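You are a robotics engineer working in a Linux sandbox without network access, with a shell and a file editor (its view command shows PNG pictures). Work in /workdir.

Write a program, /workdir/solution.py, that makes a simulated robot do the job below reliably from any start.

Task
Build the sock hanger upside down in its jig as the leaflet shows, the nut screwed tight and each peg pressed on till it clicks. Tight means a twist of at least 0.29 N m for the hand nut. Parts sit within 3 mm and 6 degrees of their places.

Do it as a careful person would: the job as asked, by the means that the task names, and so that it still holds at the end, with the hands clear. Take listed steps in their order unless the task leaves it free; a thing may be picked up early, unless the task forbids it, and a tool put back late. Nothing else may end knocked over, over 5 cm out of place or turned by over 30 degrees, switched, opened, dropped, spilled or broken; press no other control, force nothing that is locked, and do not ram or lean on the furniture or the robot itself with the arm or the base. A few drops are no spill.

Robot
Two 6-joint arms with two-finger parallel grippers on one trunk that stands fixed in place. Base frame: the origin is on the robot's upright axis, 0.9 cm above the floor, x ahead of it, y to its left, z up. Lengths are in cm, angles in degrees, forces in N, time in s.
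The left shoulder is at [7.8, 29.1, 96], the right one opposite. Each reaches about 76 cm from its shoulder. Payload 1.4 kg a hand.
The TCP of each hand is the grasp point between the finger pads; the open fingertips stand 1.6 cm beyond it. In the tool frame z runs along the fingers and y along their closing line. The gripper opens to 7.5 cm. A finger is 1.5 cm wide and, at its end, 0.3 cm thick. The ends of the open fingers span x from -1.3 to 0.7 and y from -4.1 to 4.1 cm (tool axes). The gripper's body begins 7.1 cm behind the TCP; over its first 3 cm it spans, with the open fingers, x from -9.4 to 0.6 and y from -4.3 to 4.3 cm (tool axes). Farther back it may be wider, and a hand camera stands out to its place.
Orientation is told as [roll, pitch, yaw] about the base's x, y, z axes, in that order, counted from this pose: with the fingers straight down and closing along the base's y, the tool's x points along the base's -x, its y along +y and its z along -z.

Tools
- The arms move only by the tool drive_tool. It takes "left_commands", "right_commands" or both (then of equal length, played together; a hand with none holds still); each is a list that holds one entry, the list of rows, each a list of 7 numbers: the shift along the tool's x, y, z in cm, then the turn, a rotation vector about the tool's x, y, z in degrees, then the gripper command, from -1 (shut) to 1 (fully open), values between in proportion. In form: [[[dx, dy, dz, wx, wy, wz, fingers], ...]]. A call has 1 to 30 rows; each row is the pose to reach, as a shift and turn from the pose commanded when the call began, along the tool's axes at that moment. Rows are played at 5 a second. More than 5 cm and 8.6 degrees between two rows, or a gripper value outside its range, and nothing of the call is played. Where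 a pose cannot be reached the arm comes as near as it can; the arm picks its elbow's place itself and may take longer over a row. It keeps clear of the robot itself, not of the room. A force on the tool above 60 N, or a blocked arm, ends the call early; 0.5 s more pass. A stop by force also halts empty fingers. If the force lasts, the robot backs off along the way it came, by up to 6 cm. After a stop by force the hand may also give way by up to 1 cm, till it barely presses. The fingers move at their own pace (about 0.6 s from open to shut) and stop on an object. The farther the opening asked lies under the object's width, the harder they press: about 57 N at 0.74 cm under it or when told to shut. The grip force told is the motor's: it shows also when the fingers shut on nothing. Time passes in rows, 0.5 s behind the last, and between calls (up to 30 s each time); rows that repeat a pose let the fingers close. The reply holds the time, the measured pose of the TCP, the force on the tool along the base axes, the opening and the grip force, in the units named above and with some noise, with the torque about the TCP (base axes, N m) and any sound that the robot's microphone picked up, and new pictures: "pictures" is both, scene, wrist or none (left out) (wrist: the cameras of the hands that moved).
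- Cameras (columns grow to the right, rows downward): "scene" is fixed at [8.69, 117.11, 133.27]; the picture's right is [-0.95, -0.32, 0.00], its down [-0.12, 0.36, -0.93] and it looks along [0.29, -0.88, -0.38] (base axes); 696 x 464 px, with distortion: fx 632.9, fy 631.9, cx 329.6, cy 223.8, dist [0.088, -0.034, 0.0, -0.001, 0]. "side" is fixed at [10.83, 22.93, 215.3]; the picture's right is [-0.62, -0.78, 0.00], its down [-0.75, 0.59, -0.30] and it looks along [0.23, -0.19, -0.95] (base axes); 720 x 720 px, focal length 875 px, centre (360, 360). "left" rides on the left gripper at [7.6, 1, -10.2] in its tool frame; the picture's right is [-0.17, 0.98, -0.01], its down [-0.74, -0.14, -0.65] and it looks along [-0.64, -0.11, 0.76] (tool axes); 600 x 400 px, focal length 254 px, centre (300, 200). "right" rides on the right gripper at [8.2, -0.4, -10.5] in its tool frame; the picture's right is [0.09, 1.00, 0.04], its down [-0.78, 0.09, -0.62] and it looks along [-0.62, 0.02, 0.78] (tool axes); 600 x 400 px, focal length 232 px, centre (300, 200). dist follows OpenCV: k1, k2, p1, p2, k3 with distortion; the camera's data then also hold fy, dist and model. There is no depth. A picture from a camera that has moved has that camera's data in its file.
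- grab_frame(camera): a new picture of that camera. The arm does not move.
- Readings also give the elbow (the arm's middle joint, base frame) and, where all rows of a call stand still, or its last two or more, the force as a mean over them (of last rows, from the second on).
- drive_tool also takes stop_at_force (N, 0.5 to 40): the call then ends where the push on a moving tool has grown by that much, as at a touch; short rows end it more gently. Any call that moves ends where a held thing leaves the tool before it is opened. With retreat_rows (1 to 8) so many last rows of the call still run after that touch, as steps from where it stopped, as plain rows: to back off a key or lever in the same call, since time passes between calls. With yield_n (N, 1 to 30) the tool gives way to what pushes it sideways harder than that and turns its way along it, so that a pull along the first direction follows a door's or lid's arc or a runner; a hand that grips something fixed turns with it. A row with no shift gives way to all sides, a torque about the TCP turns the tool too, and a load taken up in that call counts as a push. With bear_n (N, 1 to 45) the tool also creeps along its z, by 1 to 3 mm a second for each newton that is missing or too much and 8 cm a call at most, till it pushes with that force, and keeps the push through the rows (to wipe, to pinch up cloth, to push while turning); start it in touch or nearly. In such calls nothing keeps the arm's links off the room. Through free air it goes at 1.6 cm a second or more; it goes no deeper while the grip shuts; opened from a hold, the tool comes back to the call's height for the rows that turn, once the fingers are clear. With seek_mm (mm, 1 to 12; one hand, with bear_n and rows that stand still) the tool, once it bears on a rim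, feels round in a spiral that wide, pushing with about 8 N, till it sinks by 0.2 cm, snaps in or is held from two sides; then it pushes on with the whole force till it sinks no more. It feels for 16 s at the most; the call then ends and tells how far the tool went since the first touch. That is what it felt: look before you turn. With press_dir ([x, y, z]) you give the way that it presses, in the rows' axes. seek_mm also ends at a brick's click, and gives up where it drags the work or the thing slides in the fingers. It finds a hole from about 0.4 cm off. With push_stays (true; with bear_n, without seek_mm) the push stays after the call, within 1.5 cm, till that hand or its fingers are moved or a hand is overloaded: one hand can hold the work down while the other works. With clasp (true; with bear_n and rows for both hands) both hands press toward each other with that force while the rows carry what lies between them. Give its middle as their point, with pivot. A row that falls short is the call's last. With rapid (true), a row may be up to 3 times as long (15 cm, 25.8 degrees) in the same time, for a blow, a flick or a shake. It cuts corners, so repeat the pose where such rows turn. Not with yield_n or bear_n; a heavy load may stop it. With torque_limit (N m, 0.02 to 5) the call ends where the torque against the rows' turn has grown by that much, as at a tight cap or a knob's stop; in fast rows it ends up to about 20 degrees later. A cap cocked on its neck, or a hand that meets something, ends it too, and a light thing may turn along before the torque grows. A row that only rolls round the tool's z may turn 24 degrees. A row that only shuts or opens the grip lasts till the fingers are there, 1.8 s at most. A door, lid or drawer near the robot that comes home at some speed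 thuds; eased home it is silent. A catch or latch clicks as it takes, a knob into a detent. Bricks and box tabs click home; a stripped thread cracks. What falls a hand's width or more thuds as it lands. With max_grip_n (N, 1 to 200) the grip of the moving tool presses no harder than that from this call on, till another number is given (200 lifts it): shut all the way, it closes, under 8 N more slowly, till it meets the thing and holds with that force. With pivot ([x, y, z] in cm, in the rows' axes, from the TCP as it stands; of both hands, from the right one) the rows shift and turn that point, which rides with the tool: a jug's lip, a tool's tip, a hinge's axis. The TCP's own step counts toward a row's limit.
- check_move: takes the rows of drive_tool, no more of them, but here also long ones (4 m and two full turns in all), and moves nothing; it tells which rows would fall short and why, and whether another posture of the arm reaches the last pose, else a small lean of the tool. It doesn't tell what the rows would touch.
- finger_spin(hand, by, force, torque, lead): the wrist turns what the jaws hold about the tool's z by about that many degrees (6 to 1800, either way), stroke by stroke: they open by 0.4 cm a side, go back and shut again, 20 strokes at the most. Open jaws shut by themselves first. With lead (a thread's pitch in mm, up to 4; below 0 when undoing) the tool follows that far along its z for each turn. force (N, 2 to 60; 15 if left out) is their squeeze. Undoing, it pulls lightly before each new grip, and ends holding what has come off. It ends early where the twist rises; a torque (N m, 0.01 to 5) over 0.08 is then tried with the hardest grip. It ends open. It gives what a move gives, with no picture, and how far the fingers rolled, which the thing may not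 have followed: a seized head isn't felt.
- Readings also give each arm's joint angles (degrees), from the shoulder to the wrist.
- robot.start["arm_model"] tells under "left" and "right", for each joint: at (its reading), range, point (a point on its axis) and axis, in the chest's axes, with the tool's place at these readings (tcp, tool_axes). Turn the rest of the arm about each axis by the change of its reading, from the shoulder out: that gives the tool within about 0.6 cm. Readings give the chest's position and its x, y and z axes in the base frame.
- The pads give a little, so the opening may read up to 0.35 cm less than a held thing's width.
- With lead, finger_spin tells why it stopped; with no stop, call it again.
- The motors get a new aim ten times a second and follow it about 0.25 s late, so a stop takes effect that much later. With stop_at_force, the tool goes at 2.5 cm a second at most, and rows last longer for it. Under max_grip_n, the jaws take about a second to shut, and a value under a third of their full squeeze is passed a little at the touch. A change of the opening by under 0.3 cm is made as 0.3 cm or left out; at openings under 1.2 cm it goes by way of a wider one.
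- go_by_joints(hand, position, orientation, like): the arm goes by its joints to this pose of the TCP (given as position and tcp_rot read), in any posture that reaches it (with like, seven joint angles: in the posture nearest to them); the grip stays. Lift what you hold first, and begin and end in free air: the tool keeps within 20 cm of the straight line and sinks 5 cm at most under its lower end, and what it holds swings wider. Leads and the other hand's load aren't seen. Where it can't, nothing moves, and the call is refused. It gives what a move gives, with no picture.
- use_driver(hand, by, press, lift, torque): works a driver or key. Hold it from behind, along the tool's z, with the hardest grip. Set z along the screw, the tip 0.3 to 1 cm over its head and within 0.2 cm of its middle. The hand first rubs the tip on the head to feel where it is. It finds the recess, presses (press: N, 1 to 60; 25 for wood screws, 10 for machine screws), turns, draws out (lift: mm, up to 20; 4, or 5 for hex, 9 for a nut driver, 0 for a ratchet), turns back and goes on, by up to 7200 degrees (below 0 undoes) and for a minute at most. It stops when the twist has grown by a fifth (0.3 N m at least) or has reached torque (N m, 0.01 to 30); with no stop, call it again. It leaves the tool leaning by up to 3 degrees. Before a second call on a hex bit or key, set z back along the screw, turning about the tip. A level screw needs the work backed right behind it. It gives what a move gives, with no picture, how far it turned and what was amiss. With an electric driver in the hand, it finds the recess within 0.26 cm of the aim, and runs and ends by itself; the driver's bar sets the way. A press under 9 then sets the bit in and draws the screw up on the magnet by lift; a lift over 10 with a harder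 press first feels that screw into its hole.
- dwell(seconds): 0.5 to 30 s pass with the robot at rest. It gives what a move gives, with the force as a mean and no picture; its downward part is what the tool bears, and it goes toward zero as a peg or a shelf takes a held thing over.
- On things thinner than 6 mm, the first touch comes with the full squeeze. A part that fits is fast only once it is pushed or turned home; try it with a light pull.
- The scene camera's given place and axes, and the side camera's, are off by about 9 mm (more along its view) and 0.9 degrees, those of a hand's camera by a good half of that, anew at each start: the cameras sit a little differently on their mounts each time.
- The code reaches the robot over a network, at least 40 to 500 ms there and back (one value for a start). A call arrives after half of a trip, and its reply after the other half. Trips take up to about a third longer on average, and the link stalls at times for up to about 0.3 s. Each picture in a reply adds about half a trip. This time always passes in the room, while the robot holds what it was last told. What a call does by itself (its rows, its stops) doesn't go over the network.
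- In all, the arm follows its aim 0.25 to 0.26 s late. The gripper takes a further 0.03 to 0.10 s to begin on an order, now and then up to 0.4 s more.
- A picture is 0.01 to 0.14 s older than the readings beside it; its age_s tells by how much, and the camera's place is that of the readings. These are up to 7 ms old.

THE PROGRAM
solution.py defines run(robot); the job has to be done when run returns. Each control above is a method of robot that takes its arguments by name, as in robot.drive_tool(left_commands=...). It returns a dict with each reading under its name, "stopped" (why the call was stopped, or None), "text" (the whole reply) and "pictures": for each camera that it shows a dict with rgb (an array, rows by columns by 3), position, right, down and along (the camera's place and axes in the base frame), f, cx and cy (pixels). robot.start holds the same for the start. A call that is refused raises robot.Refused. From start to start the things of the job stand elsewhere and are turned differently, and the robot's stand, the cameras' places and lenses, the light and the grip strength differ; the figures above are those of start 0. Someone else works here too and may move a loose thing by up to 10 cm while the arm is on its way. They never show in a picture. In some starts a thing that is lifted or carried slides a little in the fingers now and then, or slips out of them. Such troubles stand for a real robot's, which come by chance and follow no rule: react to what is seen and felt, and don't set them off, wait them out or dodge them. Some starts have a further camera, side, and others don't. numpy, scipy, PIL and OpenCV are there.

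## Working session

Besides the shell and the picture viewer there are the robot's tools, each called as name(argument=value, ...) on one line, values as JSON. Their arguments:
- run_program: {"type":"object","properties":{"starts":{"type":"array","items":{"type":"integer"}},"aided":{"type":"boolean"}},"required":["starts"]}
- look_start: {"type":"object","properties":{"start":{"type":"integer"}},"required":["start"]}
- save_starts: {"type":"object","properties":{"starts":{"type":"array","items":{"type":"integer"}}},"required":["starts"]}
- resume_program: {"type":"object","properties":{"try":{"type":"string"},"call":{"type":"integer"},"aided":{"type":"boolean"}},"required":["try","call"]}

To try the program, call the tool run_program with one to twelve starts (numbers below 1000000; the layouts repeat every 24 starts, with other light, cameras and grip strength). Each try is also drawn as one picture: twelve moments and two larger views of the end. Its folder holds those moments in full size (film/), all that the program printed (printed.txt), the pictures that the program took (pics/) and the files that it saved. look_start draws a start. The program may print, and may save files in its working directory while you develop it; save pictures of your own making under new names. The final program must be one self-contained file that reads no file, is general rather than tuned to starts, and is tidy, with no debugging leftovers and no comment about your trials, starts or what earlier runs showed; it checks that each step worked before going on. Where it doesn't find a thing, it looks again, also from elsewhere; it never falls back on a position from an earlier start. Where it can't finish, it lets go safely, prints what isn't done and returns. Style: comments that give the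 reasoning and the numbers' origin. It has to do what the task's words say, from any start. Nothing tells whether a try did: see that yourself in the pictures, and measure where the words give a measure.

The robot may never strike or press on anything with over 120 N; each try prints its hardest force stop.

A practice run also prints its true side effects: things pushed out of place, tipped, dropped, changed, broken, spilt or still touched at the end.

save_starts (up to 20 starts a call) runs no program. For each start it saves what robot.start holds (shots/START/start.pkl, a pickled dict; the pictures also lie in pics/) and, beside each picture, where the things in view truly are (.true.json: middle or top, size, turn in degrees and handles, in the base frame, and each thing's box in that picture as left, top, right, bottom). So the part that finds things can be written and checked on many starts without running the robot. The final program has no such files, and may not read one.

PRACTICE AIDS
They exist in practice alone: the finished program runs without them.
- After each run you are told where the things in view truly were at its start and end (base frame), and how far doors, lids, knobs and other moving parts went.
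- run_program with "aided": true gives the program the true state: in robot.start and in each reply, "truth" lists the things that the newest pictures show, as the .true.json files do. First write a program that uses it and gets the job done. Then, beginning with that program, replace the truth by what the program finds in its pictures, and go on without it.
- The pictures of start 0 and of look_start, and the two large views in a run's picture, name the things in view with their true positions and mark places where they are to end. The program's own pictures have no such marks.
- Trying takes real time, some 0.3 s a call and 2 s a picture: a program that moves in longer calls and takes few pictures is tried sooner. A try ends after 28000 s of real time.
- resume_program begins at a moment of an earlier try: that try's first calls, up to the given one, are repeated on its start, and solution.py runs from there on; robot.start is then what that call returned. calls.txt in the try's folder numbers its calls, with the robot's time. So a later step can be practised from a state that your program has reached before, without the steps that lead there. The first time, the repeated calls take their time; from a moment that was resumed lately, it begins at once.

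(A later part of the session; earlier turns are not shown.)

```bash
cd /workdir && cat src/40_hand.py src/50_cell.py
```

```text
# ---------------------------------------------------------------------------
# A hand: its motion, its readings and the room that it takes up
# ---------------------------------------------------------------------------

class Setback(Exception):
    """A step did not work; the job looks again and tries anew."""


def tool_reading(reply, side):
    axes = Rotation.from_euler("xyz", reply[side + "_tcp_rot"], degrees=True).as_matrix()
    return pose(reply[side + "_position"], axes @ DOWN)


def finger_points():
    """Points on the +y finger, each with the room it wants: little at the tip, which the camera guides."""
    out = []
    for z in (1.58, 1.15, 0.6, 0.0, -0.6, -1.3, -2.2, -3.1, -4.0, -5.3, -6.3):
        far = np.interp(z, (-5.3, -4.0, -1.06, 1.58), (-9.4, -5.6, -2.93, -0.7))
        inner, outer = (np.interp(z, (-5.0, -1.06, 1.58), ys) for ys in ((0.33, 0.07, 0.0), (2.4, 0.75, 0.28)))
        room = np.interp(z, (-5.3, 0.0, 1.58), (0.7, 0.3, 0.22))
        out += [(x, y, z, room) for x in np.linspace(far, 0.55, 3 if z > 1 else 5 if z > -1 else 8) for y in (inner, outer)]
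    return np.array(out)


def body_points(camera):
    """The same for the gripper's body, its motor, and the camera on its rod; round parts count as balls."""
    palm = [(x, y, z, 0.8) for x in np.linspace(-9.4, 0.6, 8) for y in np.linspace(-4.3, 4.3, 7) for z in (-7.1, -9.3)]
    motor = [(x, y, z, 1.0) for z in range(-20, -9, 2) for x, y, _ in circle(3.0, 0, -4.4, sides=10)]
    middle = camera[:3, 3] - camera[:3, 2]
    cube = [(*(middle + camera[:3, :3] @ corner), 1.2) for corner in itertools.product((-1.2, 0, 1.2), repeat=3)]
    rod = [(x, middle[1], middle[2], 1.8) for x in np.linspace(0, middle[0], 6)]
    return np.array(palm + motor + cube + rod)


class Hand:
    OPEN = 7.5
    # Measured on the robot: a joint trails its command by about this much before friction lets it
    # move, downward and upward, and this is its stiffness in N cm per degree.
    LEAD = np.array([[-0.4, -1.8, -1.2, -1.4, -1.0, -0.95], [0.35, 1.35, 0.95, 1.2, 1.05, 0.9]])
    STIFFNESS = np.array([80, 80, 80, 10, 10, 10]) * 100 * RAD
    PULSE_GAIN = np.array([0.25, 0.5, 0.5, 0.38, 0.28, 0.38])  # the share of a one-row pulse, beyond the lead, that it follows
    PULSE_SCATTER = np.array([0.09, 0.25, 0.25, 0.14, 0.08, 0.1])
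    FINGER_POINTS = finger_points()

    def __init__(self, robot, side, estimator):
        self.robot, self.side, self.estimator = robot, side, estimator
        view = robot.start["pictures"][side]
        u, _, v = np.linalg.svd(np.transpose([view["right"], view["down"], view["along"]]))
        self.model = estimator.add_arm(side, inverse(tool_reading(robot.start, side)) @ pose(view["position"], u @ v))
        self.gains = white_balance(view["rgb"])
        self.fingers = Thing("fingers", fingers_at(self.OPEN), "dark", pose(), self.model, False)
        self.palm = Thing("palm", PALM, "dark", pose(), self.model, False)
        self.body = body_points(self.model.bracket)
        self.park = np.array([60 if side == "left" else -60, -12, 14, 80, 0, 0.0])  # folded, out to its side
        self.berth = Thing("berth", PALM, "dark", chain(side, self.park)[0], scales=False)
        self.friction, self.held, self.opening, self.strayed = self.LEAD.copy(), None, self.OPEN, False
        self.threshold = 1.2 * self.LEAD  # the pulse that just moves a joint
        self.read(robot.start)
        self.aim = self.model.joints.copy()

    @property
    def parked(self):
        return np.abs(self.model.links - self.park).max() < 8

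    @property
    def lead(self):
        return self.lead_at(self.model.joints)

    def lead_at(self, joints):
        """The shoulder's friction grows with its load, that is, with how far out the wrist stands."""
        reach = max(norm((chain(self.side, joints)[1][4] - MOUNT[self.side])[:2]), 22)
        return self.friction + np.outer((-0.042, 0.027), np.eye(6)[1]) * (reach - 40)

    def learn(self, moved, share):
        """Correct the leads by how far the joints trail that have just moved up (1) or down (-1)."""
        self.friction += share * (self.aim - self.model.joints - self.lead) * (moved == [[-1], [1]])
        self.friction = np.clip(self.friction, self.LEAD - 0.6, self.LEAD + 0.6)

    def read(self, reply):
        self.reply, self.gap = reply, reply[self.side + "_finger_gap"]
        self.estimator.arm_moved(self.model, solve_joints(self.side, tool_reading(reply, self.side)))
        self.fingers.shape = fingers_at(self.gap)
        log_call(self, reply)  #DBG

    def points(self, links, gap):
        """The tool's pose at these joint angles, points on the hand and forearm, and the room each wants."""
        tool, pivots, axes = chain(self.side, links)
        finger = self.FINGER_POINTS + (0, gap / 2, 0, 0)
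        local = np.vstack([finger, finger * (1, -1, 1, 1), self.body])
        balls = np.vstack([pivots[4], pivots[4] + 5 * axes[4], np.linspace(pivots[2], pivots[3], 5)])
        skin = (balls[:, None] + 4 * np.vstack([np.eye(3), -np.eye(3)])).reshape(-1, 3)
        points = apply(self.model.mount, np.vstack([apply(tool, local[:, :3]), skin]))
        return self.model.mount @ tool, points, np.append(local[:, 3], np.full(len(skin), 1.5))

    def play(self, aims, opening=None, picture=False, pace=1.0, **options):
        """Command a series of motor angles, in rows short enough for the robot."""
        self.opening = self.opening if opening is None else min(opening, self.OPEN)
        steps = []
        for last, aim in zip([self.aim, *aims], aims):
            for count in itertools.count(1):
                between = np.linspace(last, aim, count + 1)
                tools = [chain(self.side, joints)[0] for joints in between]
                moves = [inverse(a) @ b for a, b in zip(tools, tools[1:])]
                if all(norm(m[:3, 3]) < 4.7 * pace and np.trace(m) > 2 + 2 * math.cos(7.8 * pace * RAD) for m in moves):
                    break
            steps += zip(between[1:], tools[1:])
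        while steps:
            start, rows = inverse(chain(self.side, self.aim)[0]), []
            while steps and len(rows) < 30 and (not rows or norm(rows[-1][3:6]) < 100):
                self.aim, tool = steps.pop(0)
                move = start @ tool
                rows.append([float(value) for value in (*move[:3, 3], *turn_of(move[:3, :3]), 2 * self.opening / self.OPEN - 1)])
            if picture and not steps:
                options["pictures"] = "wrist"
            self.read(self.robot.drive_tool(**{self.side + "_commands": [rows]}, **options))
            if self.reply["stopped"] or "out of reach" in self.reply["text"]:
                self.aim, self.strayed = self.model.joints.copy(), True
                raise Setback(f"the {self.side} arm stopped: {self.reply['stopped'] or 'out of reach'}")

    def resync(self):
        """After a stop the commanded pose is unknown; an absolute move to where the hand is makes it known."""
        if self.strayed:
            self.aim, self.strayed = self.model.joints.copy(), False
            with contextlib.suppress(self.robot.Refused):
                self.read(self.robot.go_by_joints(hand=self.side, position=self.reply[self.side + "_position"],
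                                                  orientation=self.reply[self.side + "_tcp_rot"]))

    def follow(self, path, share=1.0, **options):
        """Take the joints along a path of true angles, leading each by what its friction holds back."""
        before = last = self.model.joints
        lead, aims = self.aim - before, []
        for links in path:
            joints = self.model.joints_for(links)
            step = joints - last
            # A joint that is to rest gets half its lead, so that the motors' noise doesn't shift it.
            lead, former = np.where(np.abs(step) > 0.05, share * np.where(step < 0, *self.lead_at(joints)), lead / 2), lead
            if not aims or np.abs(lead - former).max() > 1.5:
                aims.append(last + 0.8 * lead)
            aims.append(joints + lead)
            last = joints
        aims = list(np.clip(aims, JOINT_MIN, JOINT_MAX))
        final = np.abs(aims[-1] - aims[-2]).max()
        if final > 3:  # slow down at the end, or the arm would coast past
            aims.insert(-1, aims[-1] + (aims[-2] - aims[-1]) / final)
        self.play(aims, **options)
        went = self.model.joints - before
        log_lead(self, went, step)  #DBG
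        self.learn(np.sign(step) * (np.minimum(went * np.sign(step), np.abs(step)) > 0.25), 0.15)

    def move(self, tool, **options):
        """Move the tool straight to a pose."""
        start = self.model.pose
        shift, spin = tool[:3, 3] - start[:3, 3], turn_of(tool[:3, :3] @ start[:3, :3].T)
        count = int(max(norm(shift) / 2.5, norm(spin) / 7)) + 1
        self.follow([self.model.links_for(nudged(start, shift * k / count, spin * k / count))
                     for k in range(1, count + 1)], **options)

    def settle(self, tool, point=Z, within=0.07, tries=3):
        """Correct by the readings till a point of the tool is where the pose puts it; height counts half."""
        for _ in range(tries):
            if norm((apply(tool, point) - apply(self.model.pose, point)) * (1, 1, 0.5)) < within:
                break
            self.move(tool, share=0.9)

    def pulse(self, wanted):
        """Make small steps by a short pulse, which the joints follow only in part: that is finer than a steady command."""
        before, way = self.model.joints, ((wanted > 0).astype(int), np.arange(6))
        share = ramp(np.abs(wanted), 0.02, 0.06)
        self.play([before + share * self.threshold[way] + wanted / self.PULSE_GAIN, before + wanted + self.lead.mean(0)])
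        short = wanted - (self.model.joints - before)
        self.threshold[way] += share * np.clip(0.4 * short / self.PULSE_GAIN, -0.3, 0.3)
        self.threshold = self.LEAD * np.clip(self.threshold / self.LEAD, 0.6, 2.4)
        dbg('     pulse want', wanted, 'got', self.model.joints - before)  #DBG

    def lift(self, step):
        """Raise the hand a little by the shoulder alone; friction holds the other joints just where they are."""
        before = self.model.joints
        aim = before + self.lead.mean(0)
        aim[1] = before[1] + self.lead[0, 1] - step
        self.play([aim])
        self.learn(-np.eye(6)[1], 0.5)

    def line_up(self, point, target, within):
        """Bring a point of the tool to where the shoulder alone will let it down on the target."""
        for count in range(10):
            at = apply(self.model.pose, point)
            rates = jacobian(self.side, self.model.links, at)[:3]
            landing = np.eye(3)[:2] - np.outer(rates[:2, 1] / rates[2, 1], Z)
            miss, effects = landing @ (target - at), landing @ rates
            dbg('     line', -miss, 'air %.2f' % (at - target)[2])  #DBG
            options = []
            for pair in map(list, itertools.combinations((0, 2, 3, 4, 5), 2)):
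                wanted = np.zeros(6)
                wanted[pair] = np.linalg.lstsq(effects[:, pair], miss, rcond=0.03)[0]
                scatter = (self.PULSE_SCATTER * ramp(np.abs(wanted), 0.02, 0.06) + 0.3 * np.abs(wanted)) * norm(effects.T)
                options.append((norm(np.hstack([scatter, miss - effects @ wanted, 0.05 * wanted])), wanted))
            wanted = min(options, key=lambda option: option[0])[1]
            wanted /= max(1, norm(wanted))
            air = (at - target)[2] + min(rates[2] @ wanted, 0)
            if air < 0.1:
                self.lift((air - 0.3) / rates[2, 1])
            elif norm(miss) > within + 0.003 * count:
                self.pulse(wanted)
            else:
                break

    def shaken(self, aim, strength):
        """Rows that shake the wrist about a command: that frees its friction, so a part can centre itself."""
        return [aim + strength * self.LEAD[1] * (0, 0, 0, pitch, swivel, pitch) for pitch, swivel in
                ((1, 0), (-1, 1), (1, -1), (-1, 1), (0, -1), (0, 0))]

    def land(self, point, target):
        """Let a point of the tool down by the shoulder, till it bears on the target or has dropped past it."""
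        at = apply(self.model.pose, point)
        middle = self.model.joints + self.lead.mean(0)
        down = np.eye(6)[1] * (self.lead[1, 1] + ((target - at)[2] - 0.7) / jacobian(self.side, self.model.links, at)[2, 1])
        # The wrist leans against the landing, but by less than would move it in the air.
        brace = np.clip(self.push_offset(at, -Z * 2), 0.6 * self.lead[0], 0.6 * self.lead[1]) * (0, 0, 0, 1, 1, 1)
        self.play([middle + 0.5 * down, middle + down, middle + down + brace])
        for _ in range(3):  # where friction has held the shoulder back, go on for as long as the point sinks
            height = apply(self.model.pose, point)[2]
            if height > target[2] + 0.12:
                self.play([self.aim + 0.45 * np.eye(6)[1]])
            if apply(self.model.pose, point)[2] > height - 0.05 and height < target[2] + 0.35:
                break

    def sink(self, point, force, depth, strength):
        """Push a point of the tool straight down with a light force, shaking the wrist."""
        step = self.model.links_for(nudged(self.model.pose, -Z * depth)) - self.model.links
        lead = np.where(step < 0, *self.lead) * ramp(np.abs(step), 0, 0.2) * (0, 1, 1, 0.5, 0, 0)
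        aim = self.model.joints + step + lead + self.push_offset(apply(self.model.pose, point), -Z * force)
        self.play([aim] + self.shaken(aim, strength), picture=True)

    def push_offset(self, point, force):
        """How far beyond their angles the joints must be commanded to press with a force at a point."""
        return jacobian(self.side, self.model.links, point)[:3].T @ force / RAD / self.STIFFNESS

    def turn_till(self, path, torque):
        """Follow a path till it takes this torque; tells whether it did."""
        try:
            self.follow(path, torque_limit=torque)
        except Setback:
            if "torque" not in (self.reply["stopped"] or ""):
                raise
        return self.strayed

    def relax(self):
        """Command the joints to where they are, so that they push no more."""
        self.resync()
        with contextlib.suppress(Setback):
            self.play([self.model.joints + self.lead.mean(0)])
        self.resync()

    def rest(self):
        """A stop of the other arm sets this one's command to its readings too; so make it that already."""
        self.resync()
        if np.abs(self.aim - self.model.joints).max() > 0.3:
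            self.play([self.model.joints])

    def grip(self, opening, picture=False):
        self.play([self.aim] * 2, opening, picture)

    def picture(self):
        data = self.reply["pictures"].get(self.side) or self.robot.grab_frame(camera=self.side)["pictures"][self.side]
        picture = Picture(data, self.gains, self.model)
        picture.hidden = picture.mask([self.fingers, self.palm], 1.0, 3)
        return picture


# ---------------------------------------------------------------------------
# The workplace: what stands where, keeping that up to date, and moving in it
# ---------------------------------------------------------------------------

PARTS = ("arm", "disc", "nut", "peg")


def crowding(room):
    """The cost of passing a thing with this share of the wanted room."""
    return math.inf if room < 0.4 else max(0.0, 1 / room**2 - 0.25)


class Workplace:
    def __init__(self, robot):
        self.estimator = Estimator()
        self.things = self.estimator.things
        self.hands = [Hand(robot, side, self.estimator) for side in ("left", "right")]
        self.shelf = Thing("shelf", SHELF, "dark", pose(), scales=False)
        self.jig = self.hub = None

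    @property
    def scale(self):
        return self.estimator.scale

    @property
    def table(self):
        return self.jig.position[2]

    def other(self, hand):
        return self.hands[hand is self.hands[0]]

    def screens(self):
        """All that can hide a thing from a camera."""
        return self.things + [self.shelf] + [piece for hand in self.hands for piece in (hand.fingers, hand.palm)]

    def fit(self, hand, picture, thing, slack=np.zeros((6, 6)), guess=()):
        fit = self.estimator.fit(hand.model, picture, thing, self.screens(), slack, guess)
        log_fit(hand, picture, fit)  #DBG
        return fit

    def track(self, hand, picture, thing, scatter=3, support=0.6):
        """Fit a known thing and believe the fit if it is sound; tells whether it was."""
        fit = self.fit(hand, picture, thing)
        sound = fit.support > support and fit.outline > 50 and fit.shown > 0.2 and fit.surprise < 6
        if sound:
            self.estimator.believe(hand.model, fit, scatter)
        return sound

    def look(self, hand, things):
        picture = hand.picture()
        return [self.track(hand, picture, thing) for thing in things]

    def calibrate(self, hand):
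        """Find a camera's place on its bracket from the fingers, seen wide open and nearly shut."""
        picture = hand.picture()
        fits = [self.fit(hand, picture, hand.fingers, guess=picture.pose[:3, 2] * depth) for depth in np.arange(-1.5, 1.6, 0.5)]
        best = max(fits, key=lambda fit: fit.support)
        if best.support > 0.6:  # weak evidence first: it only brings the guess near enough for the filter to be linear
            self.estimator.believe(hand.model, best, 30)
        self.track(hand, picture, hand.fingers)
        hand.grip(2.0, picture=True)
        self.look(hand, [hand.fingers])

    def cost_at(self, hand, links, gap, obstacles, load=None, margin=0.0):
        """How tight a posture is among the obstacles; load is a part and its pose in the tool."""
        tool, points, room = hand.points(links, gap)
        if load is not None:
            cloud = apply(tool @ load[1], CLOUDS[load[0].kind] * self.scale)
            points, room = np.vstack([points, cloud]), np.append(room, np.full(len(cloud), 0.4))
        cost = crowding(((points[:, 2] - self.table - margin) / room).min())
        for thing in obstacles:
            size = self.scale if thing.scales else 1.0
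            extra = margin + {"leaflet": 1.5, "shelf": 2.3, "berth": 10.0}.get(thing.kind, 0.0)  # these are known less well
            local = apply(inverse(thing.pose), points) / size
            near = norm(local - thing.shape.middle) < thing.shape.radius + 2 * room + extra
            if near.any() and cost < math.inf:
                gaps = thing.shape.distances(local[near], 4 + extra) * size - extra
                loose = thing.kind in PARTS and not thing.mounted
                # A loose part may be brushed, though not trodden on.
                cost += min(crowding((gaps / room[near]).min()), 7 - 40 * min(gaps.min(), 0) if loose else math.inf)
        return cost

    def obstacles(self, hand, but=None):
        return [thing for thing in self.things if thing.holder is None and thing is not but] + [
            self.shelf, self.other(hand).berth]

    def route(self, hand, goal, gap):
        """A path of joint angles from where the hand is to the goal: as low as is clear of everything."""
        obstacles, start = self.obstacles(hand), hand.model.links
        load = hand.held and (hand.held, hand.held.frame)
        inside = JOINT_MIN + 3, JOINT_MAX - 3

        def cost(links, margin=0.0):
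            return self.cost_at(hand, links, gap, obstacles, load, margin)

        def climb(links, height, back):
            """Joint angles along a straight line up to a height above the table."""
            tool = chain(hand.side, links)[0]
            inward = unit((MOUNT[hand.side] - tool[:3, 3]) * (1, 1, 0))
            shift = Z * max(0, self.table + height - tool[2, 3]) + back * inward
            shares = np.linspace(0, 1, math.ceil(norm(shift) / 3.5) + 1)[1:]
            return [links] + [np.clip(solve_joints(hand.side, nudged(tool, shift * share)), *inside) for share in shares]

        ends = max(min(cost(start), 20), cost(goal))
        best = None
        for back, height in itertools.product((0, 5, -5), (0, 9, 13, 16, 19, 23, 27)):
            up, down = climb(start, height, back), climb(goal, height, back)[::-1]
            count = int((np.abs(down[0] - up[-1]) / (2, 2, 3, 4, 5, 8)).max()) + 2
            # At speed the hand strays from its path by up to 2 cm.
            checks = itertools.chain((cost(links, 2.0 if count > 4 else 0.7) for links in np.linspace(up[-1], down[0], count)),
                                     (cost(links) - ends for way in (up, down[::-1]) for a, b in zip(way, way[1:])
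                                      for links in np.linspace(a, b, 4)[1:]))
            worst = 0.0
            for value in checks:
                worst = max(worst, value)
                if worst >= (best[0] if best else math.inf):
                    break
            else:
                best = worst, up[1:] + down
                if worst < 0.01:
                    break
        if best is None:
            raise Setback(f"no clear way for the {hand.side} arm")
        return best[1]

    def travel(self, hand, goal, opening=None, picture=False):
        """Take a hand to these joint angles, after the other one has made room."""
        other = self.other(hand)
        if goal is not hand.park and not other.parked:
            self.travel(other, other.park)
        if goal is not hand.park:
            other.rest()
        hand.resync()
        path = self.route(hand, goal, hand.gap if opening is None else max(opening, hand.gap))
        hand.follow(path or [goal], opening=opening, picture=picture)
```

```bash
cd /workdir && cat src/55_find.py
```

```text
# ---------------------------------------------------------------------------
# Finding things. Colours, seen from above, say roughly where a thing may lie;
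# only a fit of its edges makes it count as found.
# ---------------------------------------------------------------------------

KIT = {"teal": ("arm", 4), "orange": ("disc", 1), "dark": ("nut", 1),
       "yellow": ("peg", 4), "blue": ("peg", 4), "red": ("peg", 1)}
# How a part rests on a level top, with its middle over the origin. A peg's jaws hang 3 degrees below its socket.
RESTS = {"arm": pose(), "disc": pose(), "nut": pose(), "peg": pose((-PEG_LENGTH / 2, 0, PEG_RADIUS + 0.07), turn(Y * 93))}


def footprint(points, yaw, cell, rim):
    """A template of the points' hull, seen from above: it adds up to 1 inside, and to -1 on a rim around it."""
    half = int((norm(points[:, :2]).max() + rim) / cell) + 2
    inside = np.zeros((2 * half + 1,) * 2, np.uint8)
    cells = (points @ turn(Z * yaw).T)[:, :2] / cell + half
    cv2.fillConvexPoly(inside, cv2.convexHull(np.int32(cells * 8)), 1, shift=3)
    around = (ndimage.distance_transform_edt(inside == 0) <= rim / cell) & (inside == 0)
    return np.float32(inside / inside.sum() - around / max(around.sum(), 1))


def level_grid(middle, reach, cell):
    steps = np.arange(-reach, reach + cell / 2, cell)
    return np.stack([*np.meshgrid(steps + middle[0], steps + middle[1]), np.zeros((len(steps),) * 2)], -1)


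def seen_from_above(picture, image, points):
    """An image's values at a grid of points in the room; 0 outside the picture."""
    pixels, depth = picture.project(points)
    return cv2.remap(np.float32(image), np.float32(pixels), None, cv2.INTER_LINEAR) * (depth > 2)


def best_places(scores, grid, yaws, count, apart):
    """The highest peaks of a stack of score maps, one for each yaw: score, position and yaw."""
    top = scores.max(0)
    for _ in range(count):
        at = np.unravel_index(top.argmax(), top.shape)
        yield top[at], grid[at], yaws[scores[(slice(None), *at)].argmax()]
        top[norm(grid - grid[at]) < apart] = -np.inf


def leaflet_layers():
    """The leaflet shows as print higher up, and as paper that is paler than the table before and beside it."""
    def strip(z, y0, y1, ahead=0.0):
        x = z * math.tan(LEAFLET_LEAN * RAD) + ahead
        return box(x - 0.7, x + 0.7, y0, y1, z, z)[0]

    layers = [("print", strip(z, -20, 20), 0, 1) for z in (11, 16, 21)]
    for sign in (1, -1):
        layers.append(("white", strip(0, -21, 21, 1.4 * sign), 0, 2 * sign))
        layers += [("white", strip(4, end * (21 - 0.5 * sign), end * (21 - 4 * sign)), 0, 0.6 * sign) for end in (1, -1)]
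    return layers


class Finder(Workplace):
    def __init__(self, robot):
        super().__init__(robot)
        self.ground, self.eyes, self.last_seen = None, [], {}

    def recall(self, hand, picture):
        """Put an arm's model back to where a picture was taken."""
        self.estimator.arm_moved(hand.model, picture.joints)
        picture.pose = hand.model.camera

    def find_fixture(self, views, kind, material, layers, period, table):
        """Search all pictures at once. A layer is (material, points of a level outline, width of its rim, weight)."""
        grid, yaws = level_grid((45, 0), 80, 1.0), np.arange(0, period, 5)
        scores = np.zeros((len(yaws), *grid.shape[:2]))
        clear = [~(picture.hidden | picture.mask(self.things + [self.shelf], self.scale, 3)) for _, picture in views]
        votes = {look: [(2 * likeness(picture.rgb, look) - 1) * free for (_, picture), free in zip(views, clear)]
                 for look in {layer[0] for layer in layers}}
        for look, points, rim, weight in layers:
            level = grid + Z * (table + points[0, 2])
            total, count = (sum(seen_from_above(picture, image, level) for (_, picture), image in zip(views, images))
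                            for images in (votes[look], clear))
            evidence = np.float32(total / (count + 1))
            scores += [weight * cv2.filter2D(evidence, -1, footprint(points, yaw, 1.0, rim)) for yaw in yaws]
        if kind == "leaflet":  # it faces the robot and can't stand in the jig
            scores[np.abs(angle_gap(yaws[:, None, None], np.arctan2(grid[..., 1], grid[..., 0]) / RAD)) > 45] = -np.inf
            scores[:, norm((grid - self.jig.position)[..., :2]) < 18] = -np.inf
        found = []
        for _, position, yaw in best_places(scores, grid, yaws, 3, 5):
            thing = Thing(kind, SHAPES[kind], material, pose(position + Z * table, turn(Z * yaw)), scales=kind != "leaflet")
            slack = doubt((1.3, 1.3, 1.0 if kind == "jig" else 0.02), (0.05, 5 if kind == "leaflet" else 0.05, 3), turn(Z * yaw))
            worth = []
            for hand, picture in views:
                self.recall(hand, picture)
                fit = self.fit(hand, picture, thing, slack)
                worth.append(fit.support**2 * fit.outline)
            found.append((sum(worth), thing, worth))
        _, thing, worth = max(found, key=lambda entry: entry[0])
        dbg("fixture", kind, [(round(f[0]), f[1].position, round(heading(f[1].pose[:3, 0]))) for f in found])  #DBG
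        self.estimator.put(thing, slack, self.jig)
        # Weak evidence first, while the arms' errors are large; the leaflet's print is easily taken for its edge.
        for scatter, index in itertools.product((200, 60 if kind == "leaflet" else 15), np.argsort(worth)[::-1]):
            self.recall(*views[index])
            thing.trust += self.track(*views[index], thing, scatter, 0.45)
        if not thing.trust and kind != "leaflet":  # an unsure leaflet is still worth keeping clear of
            self.estimator.forget(thing)
            return None
        return thing

    def find_fixtures(self, views):
        """Find the jig with its hub, the pin board and the leaflet."""
        plate, top = SHAPES["jig"].corners[0][4:], circle(4, DECK)
        self.jig = self.find_fixture(views, "jig", "wood", [("wood", plate, 4, 1), ("white", top, 0, 0.5)], 90, TABLE_GUESS)
        if self.jig is None:
            raise Setback("the jig is not in sight")
        self.hub = Thing("hub", SHAPES["hub"], "white", self.jig.pose @ pose(Z * DECK * self.scale))
        self.hub.mounted = True
        self.estimator.put(self.hub, doubt((0.08, 0.08, 0.03), (0.1, 0.1, 0.8)), self.jig)
        self.find_fixture(views, "board", "wood", [("wood", SHAPES["board"].corners[0][4:], 3, 1)], 90, self.table)
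        self.find_fixture(views, "leaflet", "white", leaflet_layers(), 360, self.table)

    def heights(self, points, kinds=("jig", "board"), but=None):
        """The height above the table of what lies under each point, up to a part's thickness above the plates."""
        levels = np.arange(0.1, 2.6, 0.2) * self.scale
        probes = (points[:, None] * (1, 1, 0) + np.outer(self.table + levels, Z)).reshape(-1, 3)
        filled = np.zeros(len(probes), bool)
        for thing in self.things:
            if thing is not but and thing.holder is None and thing.kind in kinds:
                filled |= thing.shape.distances(apply(inverse(thing.pose), probes) / self.scale, 0.1) < 0
        return (filled.reshape(len(points), -1) * (levels + 0.1 * self.scale)).max(1)

    def resting(self, kind, position, yaw, but=None):
        """The pose of a part that lies there with its middle lowest, and its doubt, which is larger near a step."""
        frame = pose((*position[:2], self.table), turn(Z * yaw))
        rest = pose(RESTS[kind][:3, 3] * self.scale, RESTS[kind][:3, :3])
        cloud = apply(rest, CLOUDS[kind] * self.scale)
        even = np.ptp(self.heights(apply(frame, cloud * (1.05, 1.2, 1)), ("jig", "board", *PARTS), but)) < 0.1
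        lift, tilt = (0.03, 0.5) if even else (0.2, 3 if kind == "arm" else 7)
        spin = (12, max(tilt, 2), 7) if kind == "peg" else (tilt, tilt, 5)
        along = np.linspace(cloud[:, 0].min(), cloud[:, 0].max(), 21)
        under = np.minimum(self.heights(apply(frame, np.outer(along, X))), PLATE * self.scale)
        slopes = np.linspace(-0.3, 0.3, 31)
        middles = (under - np.outer(slopes, along)).max(1)
        propped = pose(Z * middles.min(), turn(-Y * math.atan(slopes[middles.argmin()]) / RAD))
        return frame @ propped @ rest, doubt((0.35, 0.35, lift), spin, frame[:3, :3])

    def other_ways(self, part):
        """Poses that look much like a part's own: the same way round, and end for end."""
        ends = [part.pose]
        if part.kind in ("arm", "peg"):
            middle = Z * PEG_LENGTH / 2 * self.scale if part.kind == "peg" else 0 * Z
            along = part.pose[:3, 2 if part.kind == "peg" else 0]
            aside = unit(np.cross(Z, along))
            flip = turn(180 * np.cross(along, aside)) @ turn(aside * 6 * (part.kind == "peg"))
            ends.append(nudged(part.pose @ pose(middle), 0, turn_of(flip)) @ pose(-middle))
        return [[end @ pose(axes=turn(Z * roll)) for roll in ((0, 90) if part.kind == "peg" else (0,))] for end in ends]

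    def try_ways(self, hand, picture, part, slack):
        """The best fit for each way round of a part."""
        others = [thing for thing in self.screens() if thing is not part]
        fits = []
        for frames in self.other_ways(part):
            twins = [Thing(part.kind, part.shape, part.material, frame) for frame in frames]
            for twin in twins:
                twin.tints = part.tints
            fits.append(max((self.estimator.fit(hand.model, picture, twin, others, slack) for twin in twins),
                            key=lambda fit: fit.merit))
        return fits

    def review(self, hand, picture, part):
        """Check a loose part against a picture: is it still there, and which way round? Tells whether it was seen."""
        middle = apply(part.pose, part.shape.middle * self.scale)
        if not picture.contains(middle):
            return False
        sharpness = min(picture.focal[0] / norm(middle - picture.pose[:3, 3]) / 10, 1.5)**2  # 1 at 10 pixels a cm
        fits = self.try_ways(hand, picture, part, doubt((0.2, 0.2, 0.1), 5 if part.kind == "peg" else 2))
        weight = sharpness * min(fit.shown for fit in fits)**2
        support = max(fit.support for fit in fits)
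        part.trust = min(part.trust + weight * np.interp(support, (0.35, 0.6, 0.8), (-3, 0, 1)), 2)
        dbg("      review", part.material, middle, "w %.2f" % weight, [(round(f.support, 2), round(f.merit, 2)) for f in fits], "trust %.1f bias %.2f" % (part.trust, part.bias))  #DBG
        if part.trust < 0:
            self.lose(part)
        if support < 0.6:
            return False
        part.bias = min(part.bias + weight * (fits[0].merit - fits[-1].merit), 0.3)
        best = fits[0] if part.bias >= 0 else fits[-1]
        if not np.allclose(best.start, part.pose) and (part.bias < 0 or weight > 0.4):
            self.enter(part, best.start)
        part.bias = abs(part.bias)
        self.estimator.loosen(part, doubt((0.05, 0.05, 0.01), 0.5))
        if self.track(hand, picture, part):
            return True
        self.enter(part, best.pose)  # it has been pushed a little
        return self.track(hand, picture, part)

    def lose(self, part):
        self.last_seen[part.material] = apply(part.pose, part.shape.middle * self.scale)
        self.estimator.forget(part)

    def enter(self, part, frame):
        middle = apply(frame, part.shape.middle * self.scale)
        part.frame = frame
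        yaw = heading(frame[:3, 2 if part.kind == "peg" else 0])
        self.estimator.put(part, self.resting(part.kind, middle, yaw, part)[1], self.jig)

    def discover(self, hand, picture, material):
        """Enter the parts of one colour that a picture shows and that aren't known yet."""
        kind = KIT[material][0]
        outline = apply(RESTS[kind], CLOUDS[kind]) * self.scale
        height = self.table + outline[:, 2].mean()
        like = likeness(picture.rgb, material)
        if material in ("yellow", "orange", "red"):  # on and near wood, only what is more vivid than the wood counts
            wood = self.jig.tints.get(hand.side, COLOURS["wood"][::2])
            hue, saturation, _ = hsv(picture.rgb)
            like *= ramp(np.abs(angle_gap(hue, wood[0])) / 50 + saturation - wood[1], 0.1, 0.25)
        blind = picture.hidden | picture.mask([self.shelf] + [t for t in self.things if t.kind == "leaflet"], self.scale, 3)
        known = picture.mask([thing for thing in self.things if thing.kind in PARTS], self.scale, 2)
        count, labels, boxes, centres = cv2.connectedComponentsWithStats(np.uint8((like > 0.5) & ~blind & ~known))
        area = cv2.contourArea(cv2.convexHull(np.float32(outline[:, :2])))
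        yaws = np.arange(0, 180, {"arm": 6, "peg": 12}.get(kind, 180))
        for label in range(1, count):
            centre = picture.on_level(centres[label], height)
            reach = norm(centre - picture.pose[:3, 3])
            share = boxes[label, cv2.CC_STAT_AREA] * (picture.project(centre)[1] / picture.focal[0])**2 / area
            if not 0.2 < share < 8 or reach > 55:
                continue
            grid = level_grid(centre, 2 * SHAPES[kind].radius + 3, 0.25)
            level = grid + Z * (height + min(self.heights(centre[None])[0], PLATE))
            blob = cv2.dilate(np.uint8(labels == label), np.ones((5, 5), np.uint8)) * like
            for _ in range(1 + int(share)):
                plan = seen_from_above(picture, blob * ~known, level)
                scores = np.array([cv2.filter2D(plan, -1, footprint(outline, yaw, 0.25, 0.5)) for yaw in yaws])
                places = [place for place in best_places(scores, grid, yaws, 2, 1.0) if place[0] > 0.2]
                part = next(filter(None, (self.prove(hand, picture, material, *place[1:]) for place in places)), None)
                if part is None:
                    break
                known |= picture.mask([part], self.scale, 2)

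    def prove(self, hand, picture, material, position, yaw):
        """Enter a part that is thought to lie there, if its edges bear that out."""
        kind = KIT[material][0]
        frame, slack = self.resting(kind, position, yaw)
        fit = max(self.try_ways(hand, picture, Thing(kind, SHAPES[kind], material, frame), slack), key=lambda fit: fit.merit)
        middle = apply(fit.pose, SHAPES[kind].middle * self.scale)
        dbg("      prove", material, middle, "sup %.2f shown %.2f out %.0f sur %.1f" % (fit.support, fit.shown, fit.outline, fit.surprise))  #DBG
        taken = any(thing.shape.distances(apply(inverse(thing.pose), middle[None]) / self.scale, 1)[0] < 0.25
                    for thing in self.things if thing.kind in PARTS)
        if fit.support < 0.72 or fit.shown < 0.6 or fit.surprise > 5 or taken:
            return None
        part = fit.thing
        self.estimator.put(part, slack, self.jig)
        self.estimator.believe(hand.model, fit, 3)
        self.review(hand, picture, part)
        return part

    def scan(self, hand, picture):
        """Bring everything that a picture shows up to date; gives the loose parts that were seen again."""
        for thing in self.things:
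            if thing.kind in ("jig", "board"):
                self.track(hand, picture, thing)
        seen = [part for part in self.loose() if self.review(hand, picture, part)]
        for material, (_, count) in KIT.items():
            if sum(t.material == material and (t.mounted or t in seen or t.holder is not None) for t in self.things) < count:
                self.discover(hand, picture, material)
        return seen

    def loose(self, material=None):
        return [thing for thing in self.things if thing.kind in PARTS and not thing.mounted
                and thing.holder is None and material in (None, thing.material)]

    def in_sight(self, eye, points):
        """Which points no fixture and no mounted part hides from an eye."""
        free = np.ones(len(points), bool)
        for thing in self.things + [self.shelf]:
            if thing.mounted or thing.kind not in PARTS:
                into, size = inverse(thing.pose), self.scale if thing.scales else 1.0
                free &= ~thing.shape.hides(apply(into, eye) / size, apply(into, points) / size)
        return free

    def inspect(self, target):
        """Take a close picture of a place, from another side than the last times; gives the hand and the picture."""
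        options = []
        around = target + circle(2.2, 0.3, sides=8)
        for hand, swivel, tilt, reach in itertools.product(self.hands, (0, -35, 35, -75, 75), (-12, 0, 15, 30), (20, 25, 32)):
            axes = tool_axes(heading(target - MOUNT[hand.side]) + swivel, tilt)
            # The place is to show a little above the picture's middle, clear of the fingers.
            tool = pose(target - axes @ apply(hand.model.camera_on_tool, turn(X * 18) @ Z * reach), axes)
            links, eye = hand.model.links_for(tool), apply(tool, hand.model.camera_on_tool[:3, 3])
            if joint_room(links) > 1:
                cost = reach / 8 + abs(swivel) / 80 + abs(tilt) / 40 + 8 * np.mean(~self.in_sight(eye, around))
                cost += sum(3 * ramp(norm(eye - old), 12, 0) for old in self.eyes[-12:]) + 0.4 * hand.parked
                options.append((cost, hand, links, eye))
        for _, hand, links, eye in sorted(options, key=lambda option: option[0]):
            if self.cost_at(hand, links, hand.OPEN, self.obstacles(hand), margin=1.5) < 0.5:
                self.eyes.append(eye)
                self.travel(hand, links, hand.OPEN, picture=True)
                return hand, hand.picture()
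        raise Setback("no camera can get near that place")

    def search(self, material, count):
        """Look over the table, beginning where such a part was last seen, till enough of them are known."""
        points = level_grid((45, 0), 80, 4).reshape(-1, 3) + Z * (self.table + 1.5)
        hull = cv2.convexHull(np.float32(self.ground))
        beyond = np.array([-cv2.pointPolygonTest(hull, (float(x), float(y)), True) for x, y, _ in points])
        order = norm(points - self.last_seen.get(material, self.jig.position)) + 3 * np.maximum(beyond, 0)
        left = (beyond < 18) & (self.heights(points) < 2)
        for _ in range(30):
            if len(self.loose(material)) >= count or not left.any():
                break
            target = points[left][order[left].argmin()]
            left &= norm(points - target) > 5
            with contextlib.suppress(Setback):
                hand, picture = self.inspect(target)
                self.scan(hand, picture)
                eye = picture.pose[:3, 3]
                shown = seen_from_above(picture, ~picture.hidden, points[None])[0] > 0.5
                whole = [self.in_sight(eye, points + shift) for shift in circle(1.5, 0, sides=3)]
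                left &= ~(shown & picture.contains(points, 25) & np.all(whole, 0) & (norm(points - eye) < 34))

    def gather(self, material, count):
        """Make sure of this many loose parts of a colour: where they are and which way round they lie."""
        for _ in range(2):
            self.search(material, count)
            for part, _ in itertools.product(self.loose(material), range(2)):
                if part in self.things and (part.trust < 1 or part.bias < {"arm": 0.04, "peg": 0.12}.get(part.kind, 0)):
                    with contextlib.suppress(Setback):
                        self.scan(*self.inspect(apply(part.pose, part.shape.middle * self.scale)))
            for part in sorted(self.loose(material), key=lambda part: -part.trust)[count:]:
                self.estimator.forget(part)  # more than the kit has

    def survey(self):
        """Calibrate the cameras, sweep them over the table from above the leaflet's height, and find everything."""
        views = []
        for hand in self.hands:
            self.calibrate(hand)
            hand.follow([hand.park], opening=hand.OPEN, picture=True)
            views.append((hand, hand.picture()))
        for hand in self.hands:
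            for outward, *others in ((45, 8, -8, 82), (0, 15, -22, 77), (-45, 15, -22, 77), (-55, 0, 3, 84), (-10, 0, 3, 84)):
                hand.follow([np.array([outward * np.sign(hand.park[0]), *others, 0, 0])], picture=True)
                views.append((hand, hand.picture()))
            hand.follow([hand.park])
        try:
            self.find_fixtures(views)
            for view in views:
                self.recall(*view)
                self.scan(*view)
        finally:
            for hand in self.hands:
                hand.read(hand.reply)
        self.mark_ground()
        return True

    def take_stock(self):
        for material, (_, count) in KIT.items():
            self.gather(material, count)
        self.mark_ground()
        dbg('STOCK', round(self.scale, 3), [(p.material, round(p.trust, 1), round(p.bias, 2)) for p in self.loose()]); checkpoint(self, 'stock')  #DBG
        return True

    def mark_ground(self):
        """The table is known to reach as far as things stand on it."""
        corners = [apply(thing.pose, thing.shape.corners[0] * self.scale) for thing in self.things if thing.trust >= 1]
        self.ground = np.vstack([points[points[:, 2] < self.table + 3, :2] for points in corners])
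```

```bash
cd /workdir && cat src/65_handling.py src/68_fasten.py
```

```text
# ---------------------------------------------------------------------------
# Handling: picking a part up, laying it down, and getting it onto its pin
# ---------------------------------------------------------------------------

# How far the pin, screw or stud that a part goes onto stands above the part's seat.
PIN_TOPS = {"arm": PIN_HEIGHT, "disc": SCREW_HEIGHT - ARM_HEIGHT, "nut": SCREW_HEIGHT - ARM_HEIGHT - DISC_HEIGHT,
            "peg": STUD_HEIGHT}


class Handler(Finder):
    def hole(self, part):
        """The mouth of a part's hole, in its own frame."""
        return X * ARM_HOLE * self.scale * (part.kind == "arm")

    def pick(self, leg):
        hand, part, grasp = leg.hand, leg.part, leg.grasp
        dbg("PICK", part.kind, part.material, hand.side, grasp.label, part.position, "cost %.1f" % leg.cost, "seat" if leg.seat else "relay")  #DBG

        def tool(rise):
            return nudged(bearings(part)[leg.bearing] @ grasp.tool, Z * rise)

        planned = tool(0)
        self.travel(hand, hand.model.links_for(tool(3.5)), grasp.width * self.scale + SPARE, picture=True)
        picture = hand.picture()
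        self.track(hand, picture, hand.fingers, 30)
        self.scan(hand, picture)
        moved = inverse(planned) @ tool(0)
        if part not in self.things or norm(moved[:3, 3]) > 1.2 or norm(turn_of(moved[:3, :3])) > 15:
            raise Setback(f"the {part.kind} is not where it was")
        for _ in range(4):
            hand.move(tool(1.5), picture=True)
            self.estimator.loosen(part, doubt((0.1, 0.1, 0.02), 1))
            self.look(hand, [part])
            if norm((hand.model.pose - tool(0))[:2, 3]) < 0.35:
                break
        else:
            raise Setback(f"the hand does not get over the {part.kind}")
        hand.move(tool(0))
        hand.settle(tool(0), within=0.12)
        self.shut(hand, part, grasp, tool(0))
        self.take(hand, part)
        hand.move(nudged(hand.model.pose, Z * 3.5), picture=True)
        self.check_hold(hand)
        dbg("  lifted gap", hand.gap, truth_of(part, self.scale))  #DBG

    def shut(self, hand, part, grasp, tool):
        """Shut the fingers on a part, if they have got to their pose, and check that it is between them."""
        dbg("    at grasp err", hand.model.pose[:3, 3] - tool[:3, 3], truth_of(part, self.scale))  #DBG
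        if norm((hand.model.pose - tool)[:3, 3]) > 0.55:
            raise Setback(f"the fingers do not get around the {part.kind}")
        hand.grip(0)
        if not max(0.2, grasp.width * self.scale - 0.75) < hand.gap < grasp.width * self.scale + 0.3:
            dbg("  gap", hand.gap)  #DBG
            hand.grip(max(hand.gap, grasp.width * self.scale) + SPARE)
            raise Setback(f"the fingers have missed the {part.kind}")

    def take(self, hand, part):
        """From now on the part rides with the hand, centred between its fingers."""
        frame = inverse(hand.model.pose) @ part.pose
        axis = frame[:3, 0 if part.kind == "arm" and hand.gap > 1 else 2]
        pinch = apply(inverse(frame), Z * 0.8)
        frame = nudged(frame @ pose(pinch), 0, swing(axis, axis * (1, 0, 1))) @ pose(-pinch)
        frame[1, 3] -= apply(frame, X * ARM_STUDS["yellow"] * self.scale * (part.kind == "arm"))[1]
        part.frame, part.holder, part.mounted, hand.held = frame, hand.model, False, part
        self.estimator.put(part, doubt((0.15, 0.07, 0.15), (2, 4, 2)))

    def check_hold(self, hand):
        """Find the held part in the fingers anew: it may have slid, or slipped out."""
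        part, picture = hand.held, hand.picture()
        if hand.gap < 0.2:
            raise Setback(f"the {part.kind} is not in the fingers")
        if part.kind == "peg":  # the pads have rolled it till its sides or its jaws' backs lie flat on them
            along = part.frame[:3, 2]
            side = unit(np.cross(Y, along))
            frames = [pose(part.frame[:3, 3], np.array([x, np.cross(along, x), along]).T) for x in (side, np.cross(along, side))]
            merits = []
            for part.frame in frames:
                merits.append(self.fit(hand, picture, part).merit)
            part.frame = frames[np.argmax(merits)]
        for slide in (0.05, 0.3, 0.8):
            self.estimator.loosen(part, doubt((slide, 0.02, slide), (0.5, 2 + 10 * slide, 0.5)))
            if self.track(hand, picture, part):
                return
        raise Setback(f"the {part.kind} sits oddly in the fingers")

    def let_go(self, hand, seat=None):
        """Take the push off, open the fingers and rise clear; the part stays where it is, or settles on its seat."""
        part = hand.held
        hand.relax()
        part.frame, part.holder, hand.held = part.pose, None, None
        self.estimator.put(part, doubt(0.2, 3))
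        if seat:
            goal = seat.pose(self.scale)
            axes = goal[:3, :3] if part.kind == "arm" else turn(swing(part.pose[:3, 2], Z)) @ part.pose[:3, :3]
            # A nut that is not yet screwed on, or a peg that has not clicked, stands about 6 mm high.
            part.frame, part.mounted, seat.part = pose(goal[:3, 3] + Z * 0.6 * (not seat.fast), axes), True, part
            slack = doubt((0.05, 0.05, 0.05 if seat.fast else 0.3), (0.5, 0.5, 5 if part.kind == "peg" else 1))
            self.estimator.put(part, slack, seat.base)
        hand.grip(hand.gap + SPARE)
        hand.move(nudged(hand.model.pose, Z * 3.5), picture=True)

    def lay_down(self, hand, tool):
        """Put the held part down with the tool at this pose, after a look that the spot is still free."""
        part = hand.held
        self.travel(hand, hand.model.links_for(nudged(tool, Z * 3.5)), picture=True)
        self.scan(hand, hand.picture())
        cloud = apply(tool @ part.frame, CLOUDS[part.kind] * self.scale)
        if self.heights(cloud, PARTS).any():
            raise Setback("something lies on the spot")
        tool = nudged(tool, Z * (self.table - cloud[:, 2].min()))
        hand.move(tool)
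        hand.settle(tool, within=0.15, tries=1)
        self.let_go(hand)
        middle = apply(part.pose, part.shape.middle * self.scale)
        part.frame, slack = self.resting(part.kind, middle, heading(part.pose[:3, 2 if part.kind == "peg" else 0]), part)
        self.estimator.put(part, slack, self.jig)
        part.trust = 0.5
        self.scan(hand, hand.picture())
        dbg("  laid", part in self.things, truth_of(part, self.scale))  #DBG

    def over_seat(self, leg, rise):
        """The tool's pose that holds the part upright, this high over its seat."""
        goal = leg.seat.pose(self.scale)
        if leg.part.kind != "arm":  # a round part goes on at the heading that was planned for the tool
            axes = (leg.end @ leg.part.frame)[:3, :3]
            goal = pose(goal[:3, 3], turn(swing(axes[:, 2], goal[:3, 2])) @ axes)
        return nudged(goal, Z * rise) @ inverse(leg.part.frame)

    def miss(self, part, seat):
        return apply(part.pose, self.hole(part)) - apply(seat.pose(self.scale), self.hole(part))

    def rattle(self, amount):
        """The hanger sits loosely in its jig, so it may have shifted as a whole."""
        self.estimator.loosen_together([thing for thing in self.things if thing.mounted], self.hub.position,
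                                       amount**2 * doubt((0.02, 0.02, 0.01), (0.05, 0.05, 0.3)))

    def sight(self, leg):
        """How far the held part's hole is from its seat, by one picture of both."""
        hand, part, base = leg.hand, leg.part, leg.seat.base
        self.estimator.loosen(part, doubt((0.03, 0.02, 0.03), (0.3, 0.7, 0.3)))
        self.estimator.loosen(base, doubt((0.01, 0.01, 0.005), (0.03, 0.03, 0.1)))
        self.rattle(1)
        picture = hand.picture()
        if not self.track(hand, picture, part, 1):
            self.check_hold(hand)
        for thing in self.things:
            if thing.mounted:
                self.track(hand, picture, thing, 1 if thing is base else 5)
        return self.miss(part, leg.seat)

    def thread(self, leg):
        """Get the held part's hole over its pin, which leaves less than a millimetre of room.

        The part is set down on the pin's top in small hops. Resting there, its height is known, so one picture
        tells the miss in both level directions. Each landing that fails rules out a spot, so the aim moves on.
        """
        hand, part = leg.hand, leg.part
        top = PIN_TOPS[part.kind] * self.scale
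        # From how far off the hole finds the pin, the dips that hint at that and prove it, and the push that it
        # takes. A peg's socket begins with a funnel and then grips; the camera sees it from the side.
        catch, doubtful, sure, push = (0.15, -0.3, 0.13, 6) if part.kind == "peg" else (0.065, 0.06, 0.22, 3)
        self.travel(hand, hand.model.links_for(self.over_seat(leg, top + 2.2)), picture=True)
        self.check_hold(hand)
        self.look(hand, [self.jig])
        self.rattle(2)
        miss = self.sight(leg)
        spots = level_grid((0, 0), 0.6, 0.025).reshape(-1, 3)[:, :2]
        untried, aim, slide, levels, bias = np.ones(len(spots)), np.zeros(2), np.zeros(2), [], np.zeros(3)
        for _ in range(5):
            for _ in range(3):
                hand.move(nudged(self.over_seat(leg, top + 0.6), bias), picture=True)
                miss = self.sight(leg)
                dbg("  hover", miss, truth_of(part, self.scale))  #DBG
                if norm((miss - bias)[:2]) < 0.4 and miss[2] < top + 1.2:
                    break
            for _ in range(6):
                hole = apply(part.frame, self.hole(part))
                target = apply(leg.seat.pose(self.scale), self.hole(part)) + bias + (*(aim - slide), top)
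                hand.line_up(hole, target, catch / 2)
                hand.land(hole, target)
                hand.sink(hole, 2, 0.4, 2)
                miss = self.sight(leg)
                dbg("  land", miss, "want", bias + (*aim, top), truth_of(part, self.scale))  #DBG
                if doubtful < top + bias[2] - miss[2] < sure + 0.08 and norm(miss[:2]) < 0.45:  # see whether it goes on
                    hand.sink(hole, push, 0.4, 2.5)
                    miss = self.sight(leg)
                    dbg("  sink", miss, truth_of(part, self.scale))  #DBG
                if top + bias[2] - miss[2] > sure and norm(miss[:2]) < 0.5:
                    return
                if norm(miss[:2]) > 0.7 or abs(miss[2] - top) > 0.4 or angle_between(part.pose[:3, 2], Z) > 3.5:
                    break
                ray = unit(target - hand.model.camera[:3, 3])
                spread = 0.2**2 * np.outer(ray, ray) + np.diag([0.05, 0.05, 0.08])**2  # a picture tells little of range
                gain = spread[2] / spread[2, 2]
                levels.append(miss[2] - top)
                landed = (miss - gain * levels[-1])[:2]
                slide = np.clip(slide + 0.4 * (landed - aim), -0.2, 0.2)
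                bias, spread = gain * max(np.median(levels), -0.05), (spread - np.outer(gain, spread[2]))[:2, :2]
                untried *= 1 - 0.8 * ramp(norm(spots - landed), 1.4 * catch, 0.6 * catch)
                chance = untried * np.exp(-np.sqrt((spots @ np.linalg.inv(spread) * spots).sum(1)))
                aim = spots[ndimage.gaussian_filter(chance.reshape(49, 49), 26 * catch).argmax()]
            hand.move(nudged(hand.model.pose, Z * (top + 1 - self.miss(part, leg.seat)[2])))
        raise Setback(f"the {part.kind} did not find its pin")

    def lower(self, leg):
        """Slide an arm or the disc down its pin. An arm may come to rest on the hub's ribs; it drops in when let go."""
        height = self.miss(leg.part, leg.seat)[2]
        for _ in range(4):
            if height < 0.3:
                return
            leg.hand.sink(Z, 2, height, 2.5)
            height, before = self.sight(leg)[2], height
            dbg("  lower", self.miss(leg.part, leg.seat), truth_of(leg.part, self.scale))  #DBG
            if before - 0.1 < height < 0.9:
                return
        if height > 0.9:
            raise Setback(f"the {leg.part.kind} does not go down")


# ---------------------------------------------------------------------------
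# Fastening: the nut's thread and the pegs' snaps
# ---------------------------------------------------------------------------

class Fastener(Handler):
    # The nut runs down at under 0.05 N m. Once it is down, the twist grows by 0.02 N m a degree and the
    # thread bears over 1.4 N m, so TIGHT is well above the 0.29 N m that are asked and well below harm.
    SNUG, TIGHT = 0.2, 0.5

    def grips_on(self, seat, low, high, width):
        """The ways to grip a round part on its seat: a hand, a grasp, and its longest clockwise run of yaws."""
        grips, middle = [], seat.pose(self.scale)[:3, 3]
        for hand, tilt in itertools.product(self.hands, (0, 12, 24, 34, 42)):
            grasp, runs = Grasp(0, low, high, 0, tilt, width, 0), [[]]
            for yaw in range(180, -180, -7):
                links = hand.model.links_for(pose(middle, turn(Z * yaw)) @ grasp.tool)
                if joint_room(links) > 5 and self.cost_at(hand, links, width + SPARE, self.obstacles(hand, seat.part)) < 3:
                    runs[-1].append(yaw)
                else:
                    runs.append([])
            if any(runs):
                grips.append((hand, grasp, max(runs, key=len)))
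        if not grips:
            raise Setback(f"no hand reaches the {seat.part.kind}")
        return grips

    def watch(self, hand, seat):
        """See how far down a part on its seat has come; tells whether it showed."""
        self.estimator.loosen(seat.part, doubt((0.02, 0.02, 0.15), 0.2))
        self.rattle(3)
        return self.look(hand, [self.jig, self.hub, seat.base, seat.part])[-1]

    def close_on(self, hand, part, grasp, yaw):
        tool = pose(part.position, turn(Z * yaw)) @ grasp.tool
        hand.settle(tool, within=0.16, tries=4)
        self.shut(hand, part, grasp, tool)

    def tighten(self, seat):
        """Screw the nut down stroke by stroke. The tool has to lean to reach it, so it swings about the screw."""
        nut, snug = seat.part, False
        hand, grasp, yaws = max(self.grips_on(seat, 0.4, 1.3, 2 * NUT_RADIUS), key=lambda grip: len(grip[2]) - 8 * grip[1].cost)
        opening = grasp.width * self.scale + 1.5 * SPARE
        dbg("TIGHTEN", hand.side, grasp.label, yaws[0], yaws[-1])  #DBG

        def path(angles, rise):
            return [hand.model.links_for(pose(nut.position + Z * rise, turn(Z * yaw)) @ grasp.tool) for yaw in angles]

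        self.travel(hand, path(yaws, 3.5)[0], opening, picture=True)
        for _ in range(3600 // (7 * len(yaws))):  # the thread is under six turns long
            seen = self.watch(hand, seat)
            dbg("  stroke", seen, snug, self.miss(nut, seat), truth_of(nut, self.scale))  #DBG
            self.close_on(hand, nut, grasp, yaws[0])
            # A stop takes effect late, so the last stroke is a slow one.
            angles = np.arange(yaws[0], yaws[:8][-1], -1.8) if snug else yaws
            stopped = hand.turn_till(path(angles, -0.1), self.TIGHT if snug else self.SNUG)
            hand.relax()
            hand.grip(opening)
            if stopped and snug:
                hand.move(nudged(hand.model.pose, Z * 3.5), picture=True)
                self.watch(hand, seat)
                dbg("  TIGHT", self.miss(nut, seat), truth_of(nut, self.scale))  #DBG
                return self.miss(nut, seat)[2] < 0.4
            snug, reached = stopped, heading(np.cross(hand.model.pose[:3, 1], Z))
            hand.follow(path([yaw for yaw in yaws[:0:-1] if yaw > reached] + yaws[:1], 0.2), picture=True)
        return False

    def click(self, hand, peg):
        """Press a peg that stands on its stud, harder each time, till it snaps home; tells whether it did."""
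        joints, start = hand.model.joints, hand.model.pose
        offset = hand.push_offset(peg.position, -Z)
        # Push fits take up to 38 N, but the robot counts a joint that trails by 30 degrees as blocked.
        most = min(45, 29 / np.abs(offset).max())
        with contextlib.suppress(Setback):
            for force in np.linspace(9, most, round(most / 3) - 2):
                hand.play([joints + force * offset])
                dbg("  press %.0f" % force, hand.reply[hand.side + "_force"], (hand.model.pose - start)[:3, 3], "snap" in hand.reply["text"])  #DBG
                if "snap" in hand.reply["text"] or norm((hand.model.pose - start)[:3, 3]) > 2.5:
                    break
        return "snap" in hand.reply["text"]

    def press_home(self, seat):
        """A level tool presses with only 20 N; for more, grip the peg anew from above."""
        peg = seat.part
        hand, grasp, yaws = min(self.grips_on(seat, 2.6, 4.2, 2 * PEG_RADIUS), key=lambda grip: grip[1].cost + 1 / len(grip[2]))
        yaw, opening = yaws[len(yaws) // 2], grasp.width * self.scale + SPARE
        self.travel(hand, hand.model.links_for(pose(peg.position + Z * 4, turn(Z * yaw)) @ grasp.tool), opening, picture=True)
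        self.watch(hand, seat)
        self.close_on(hand, peg, grasp, yaw)
        snapped = self.click(hand, peg)
        hand.relax()
        hand.grip(opening)
        hand.move(nudged(hand.model.pose, Z * 4), picture=True)
        return self.watch(hand, seat) and self.miss(peg, seat)[2] < 0.2 or snapped
```

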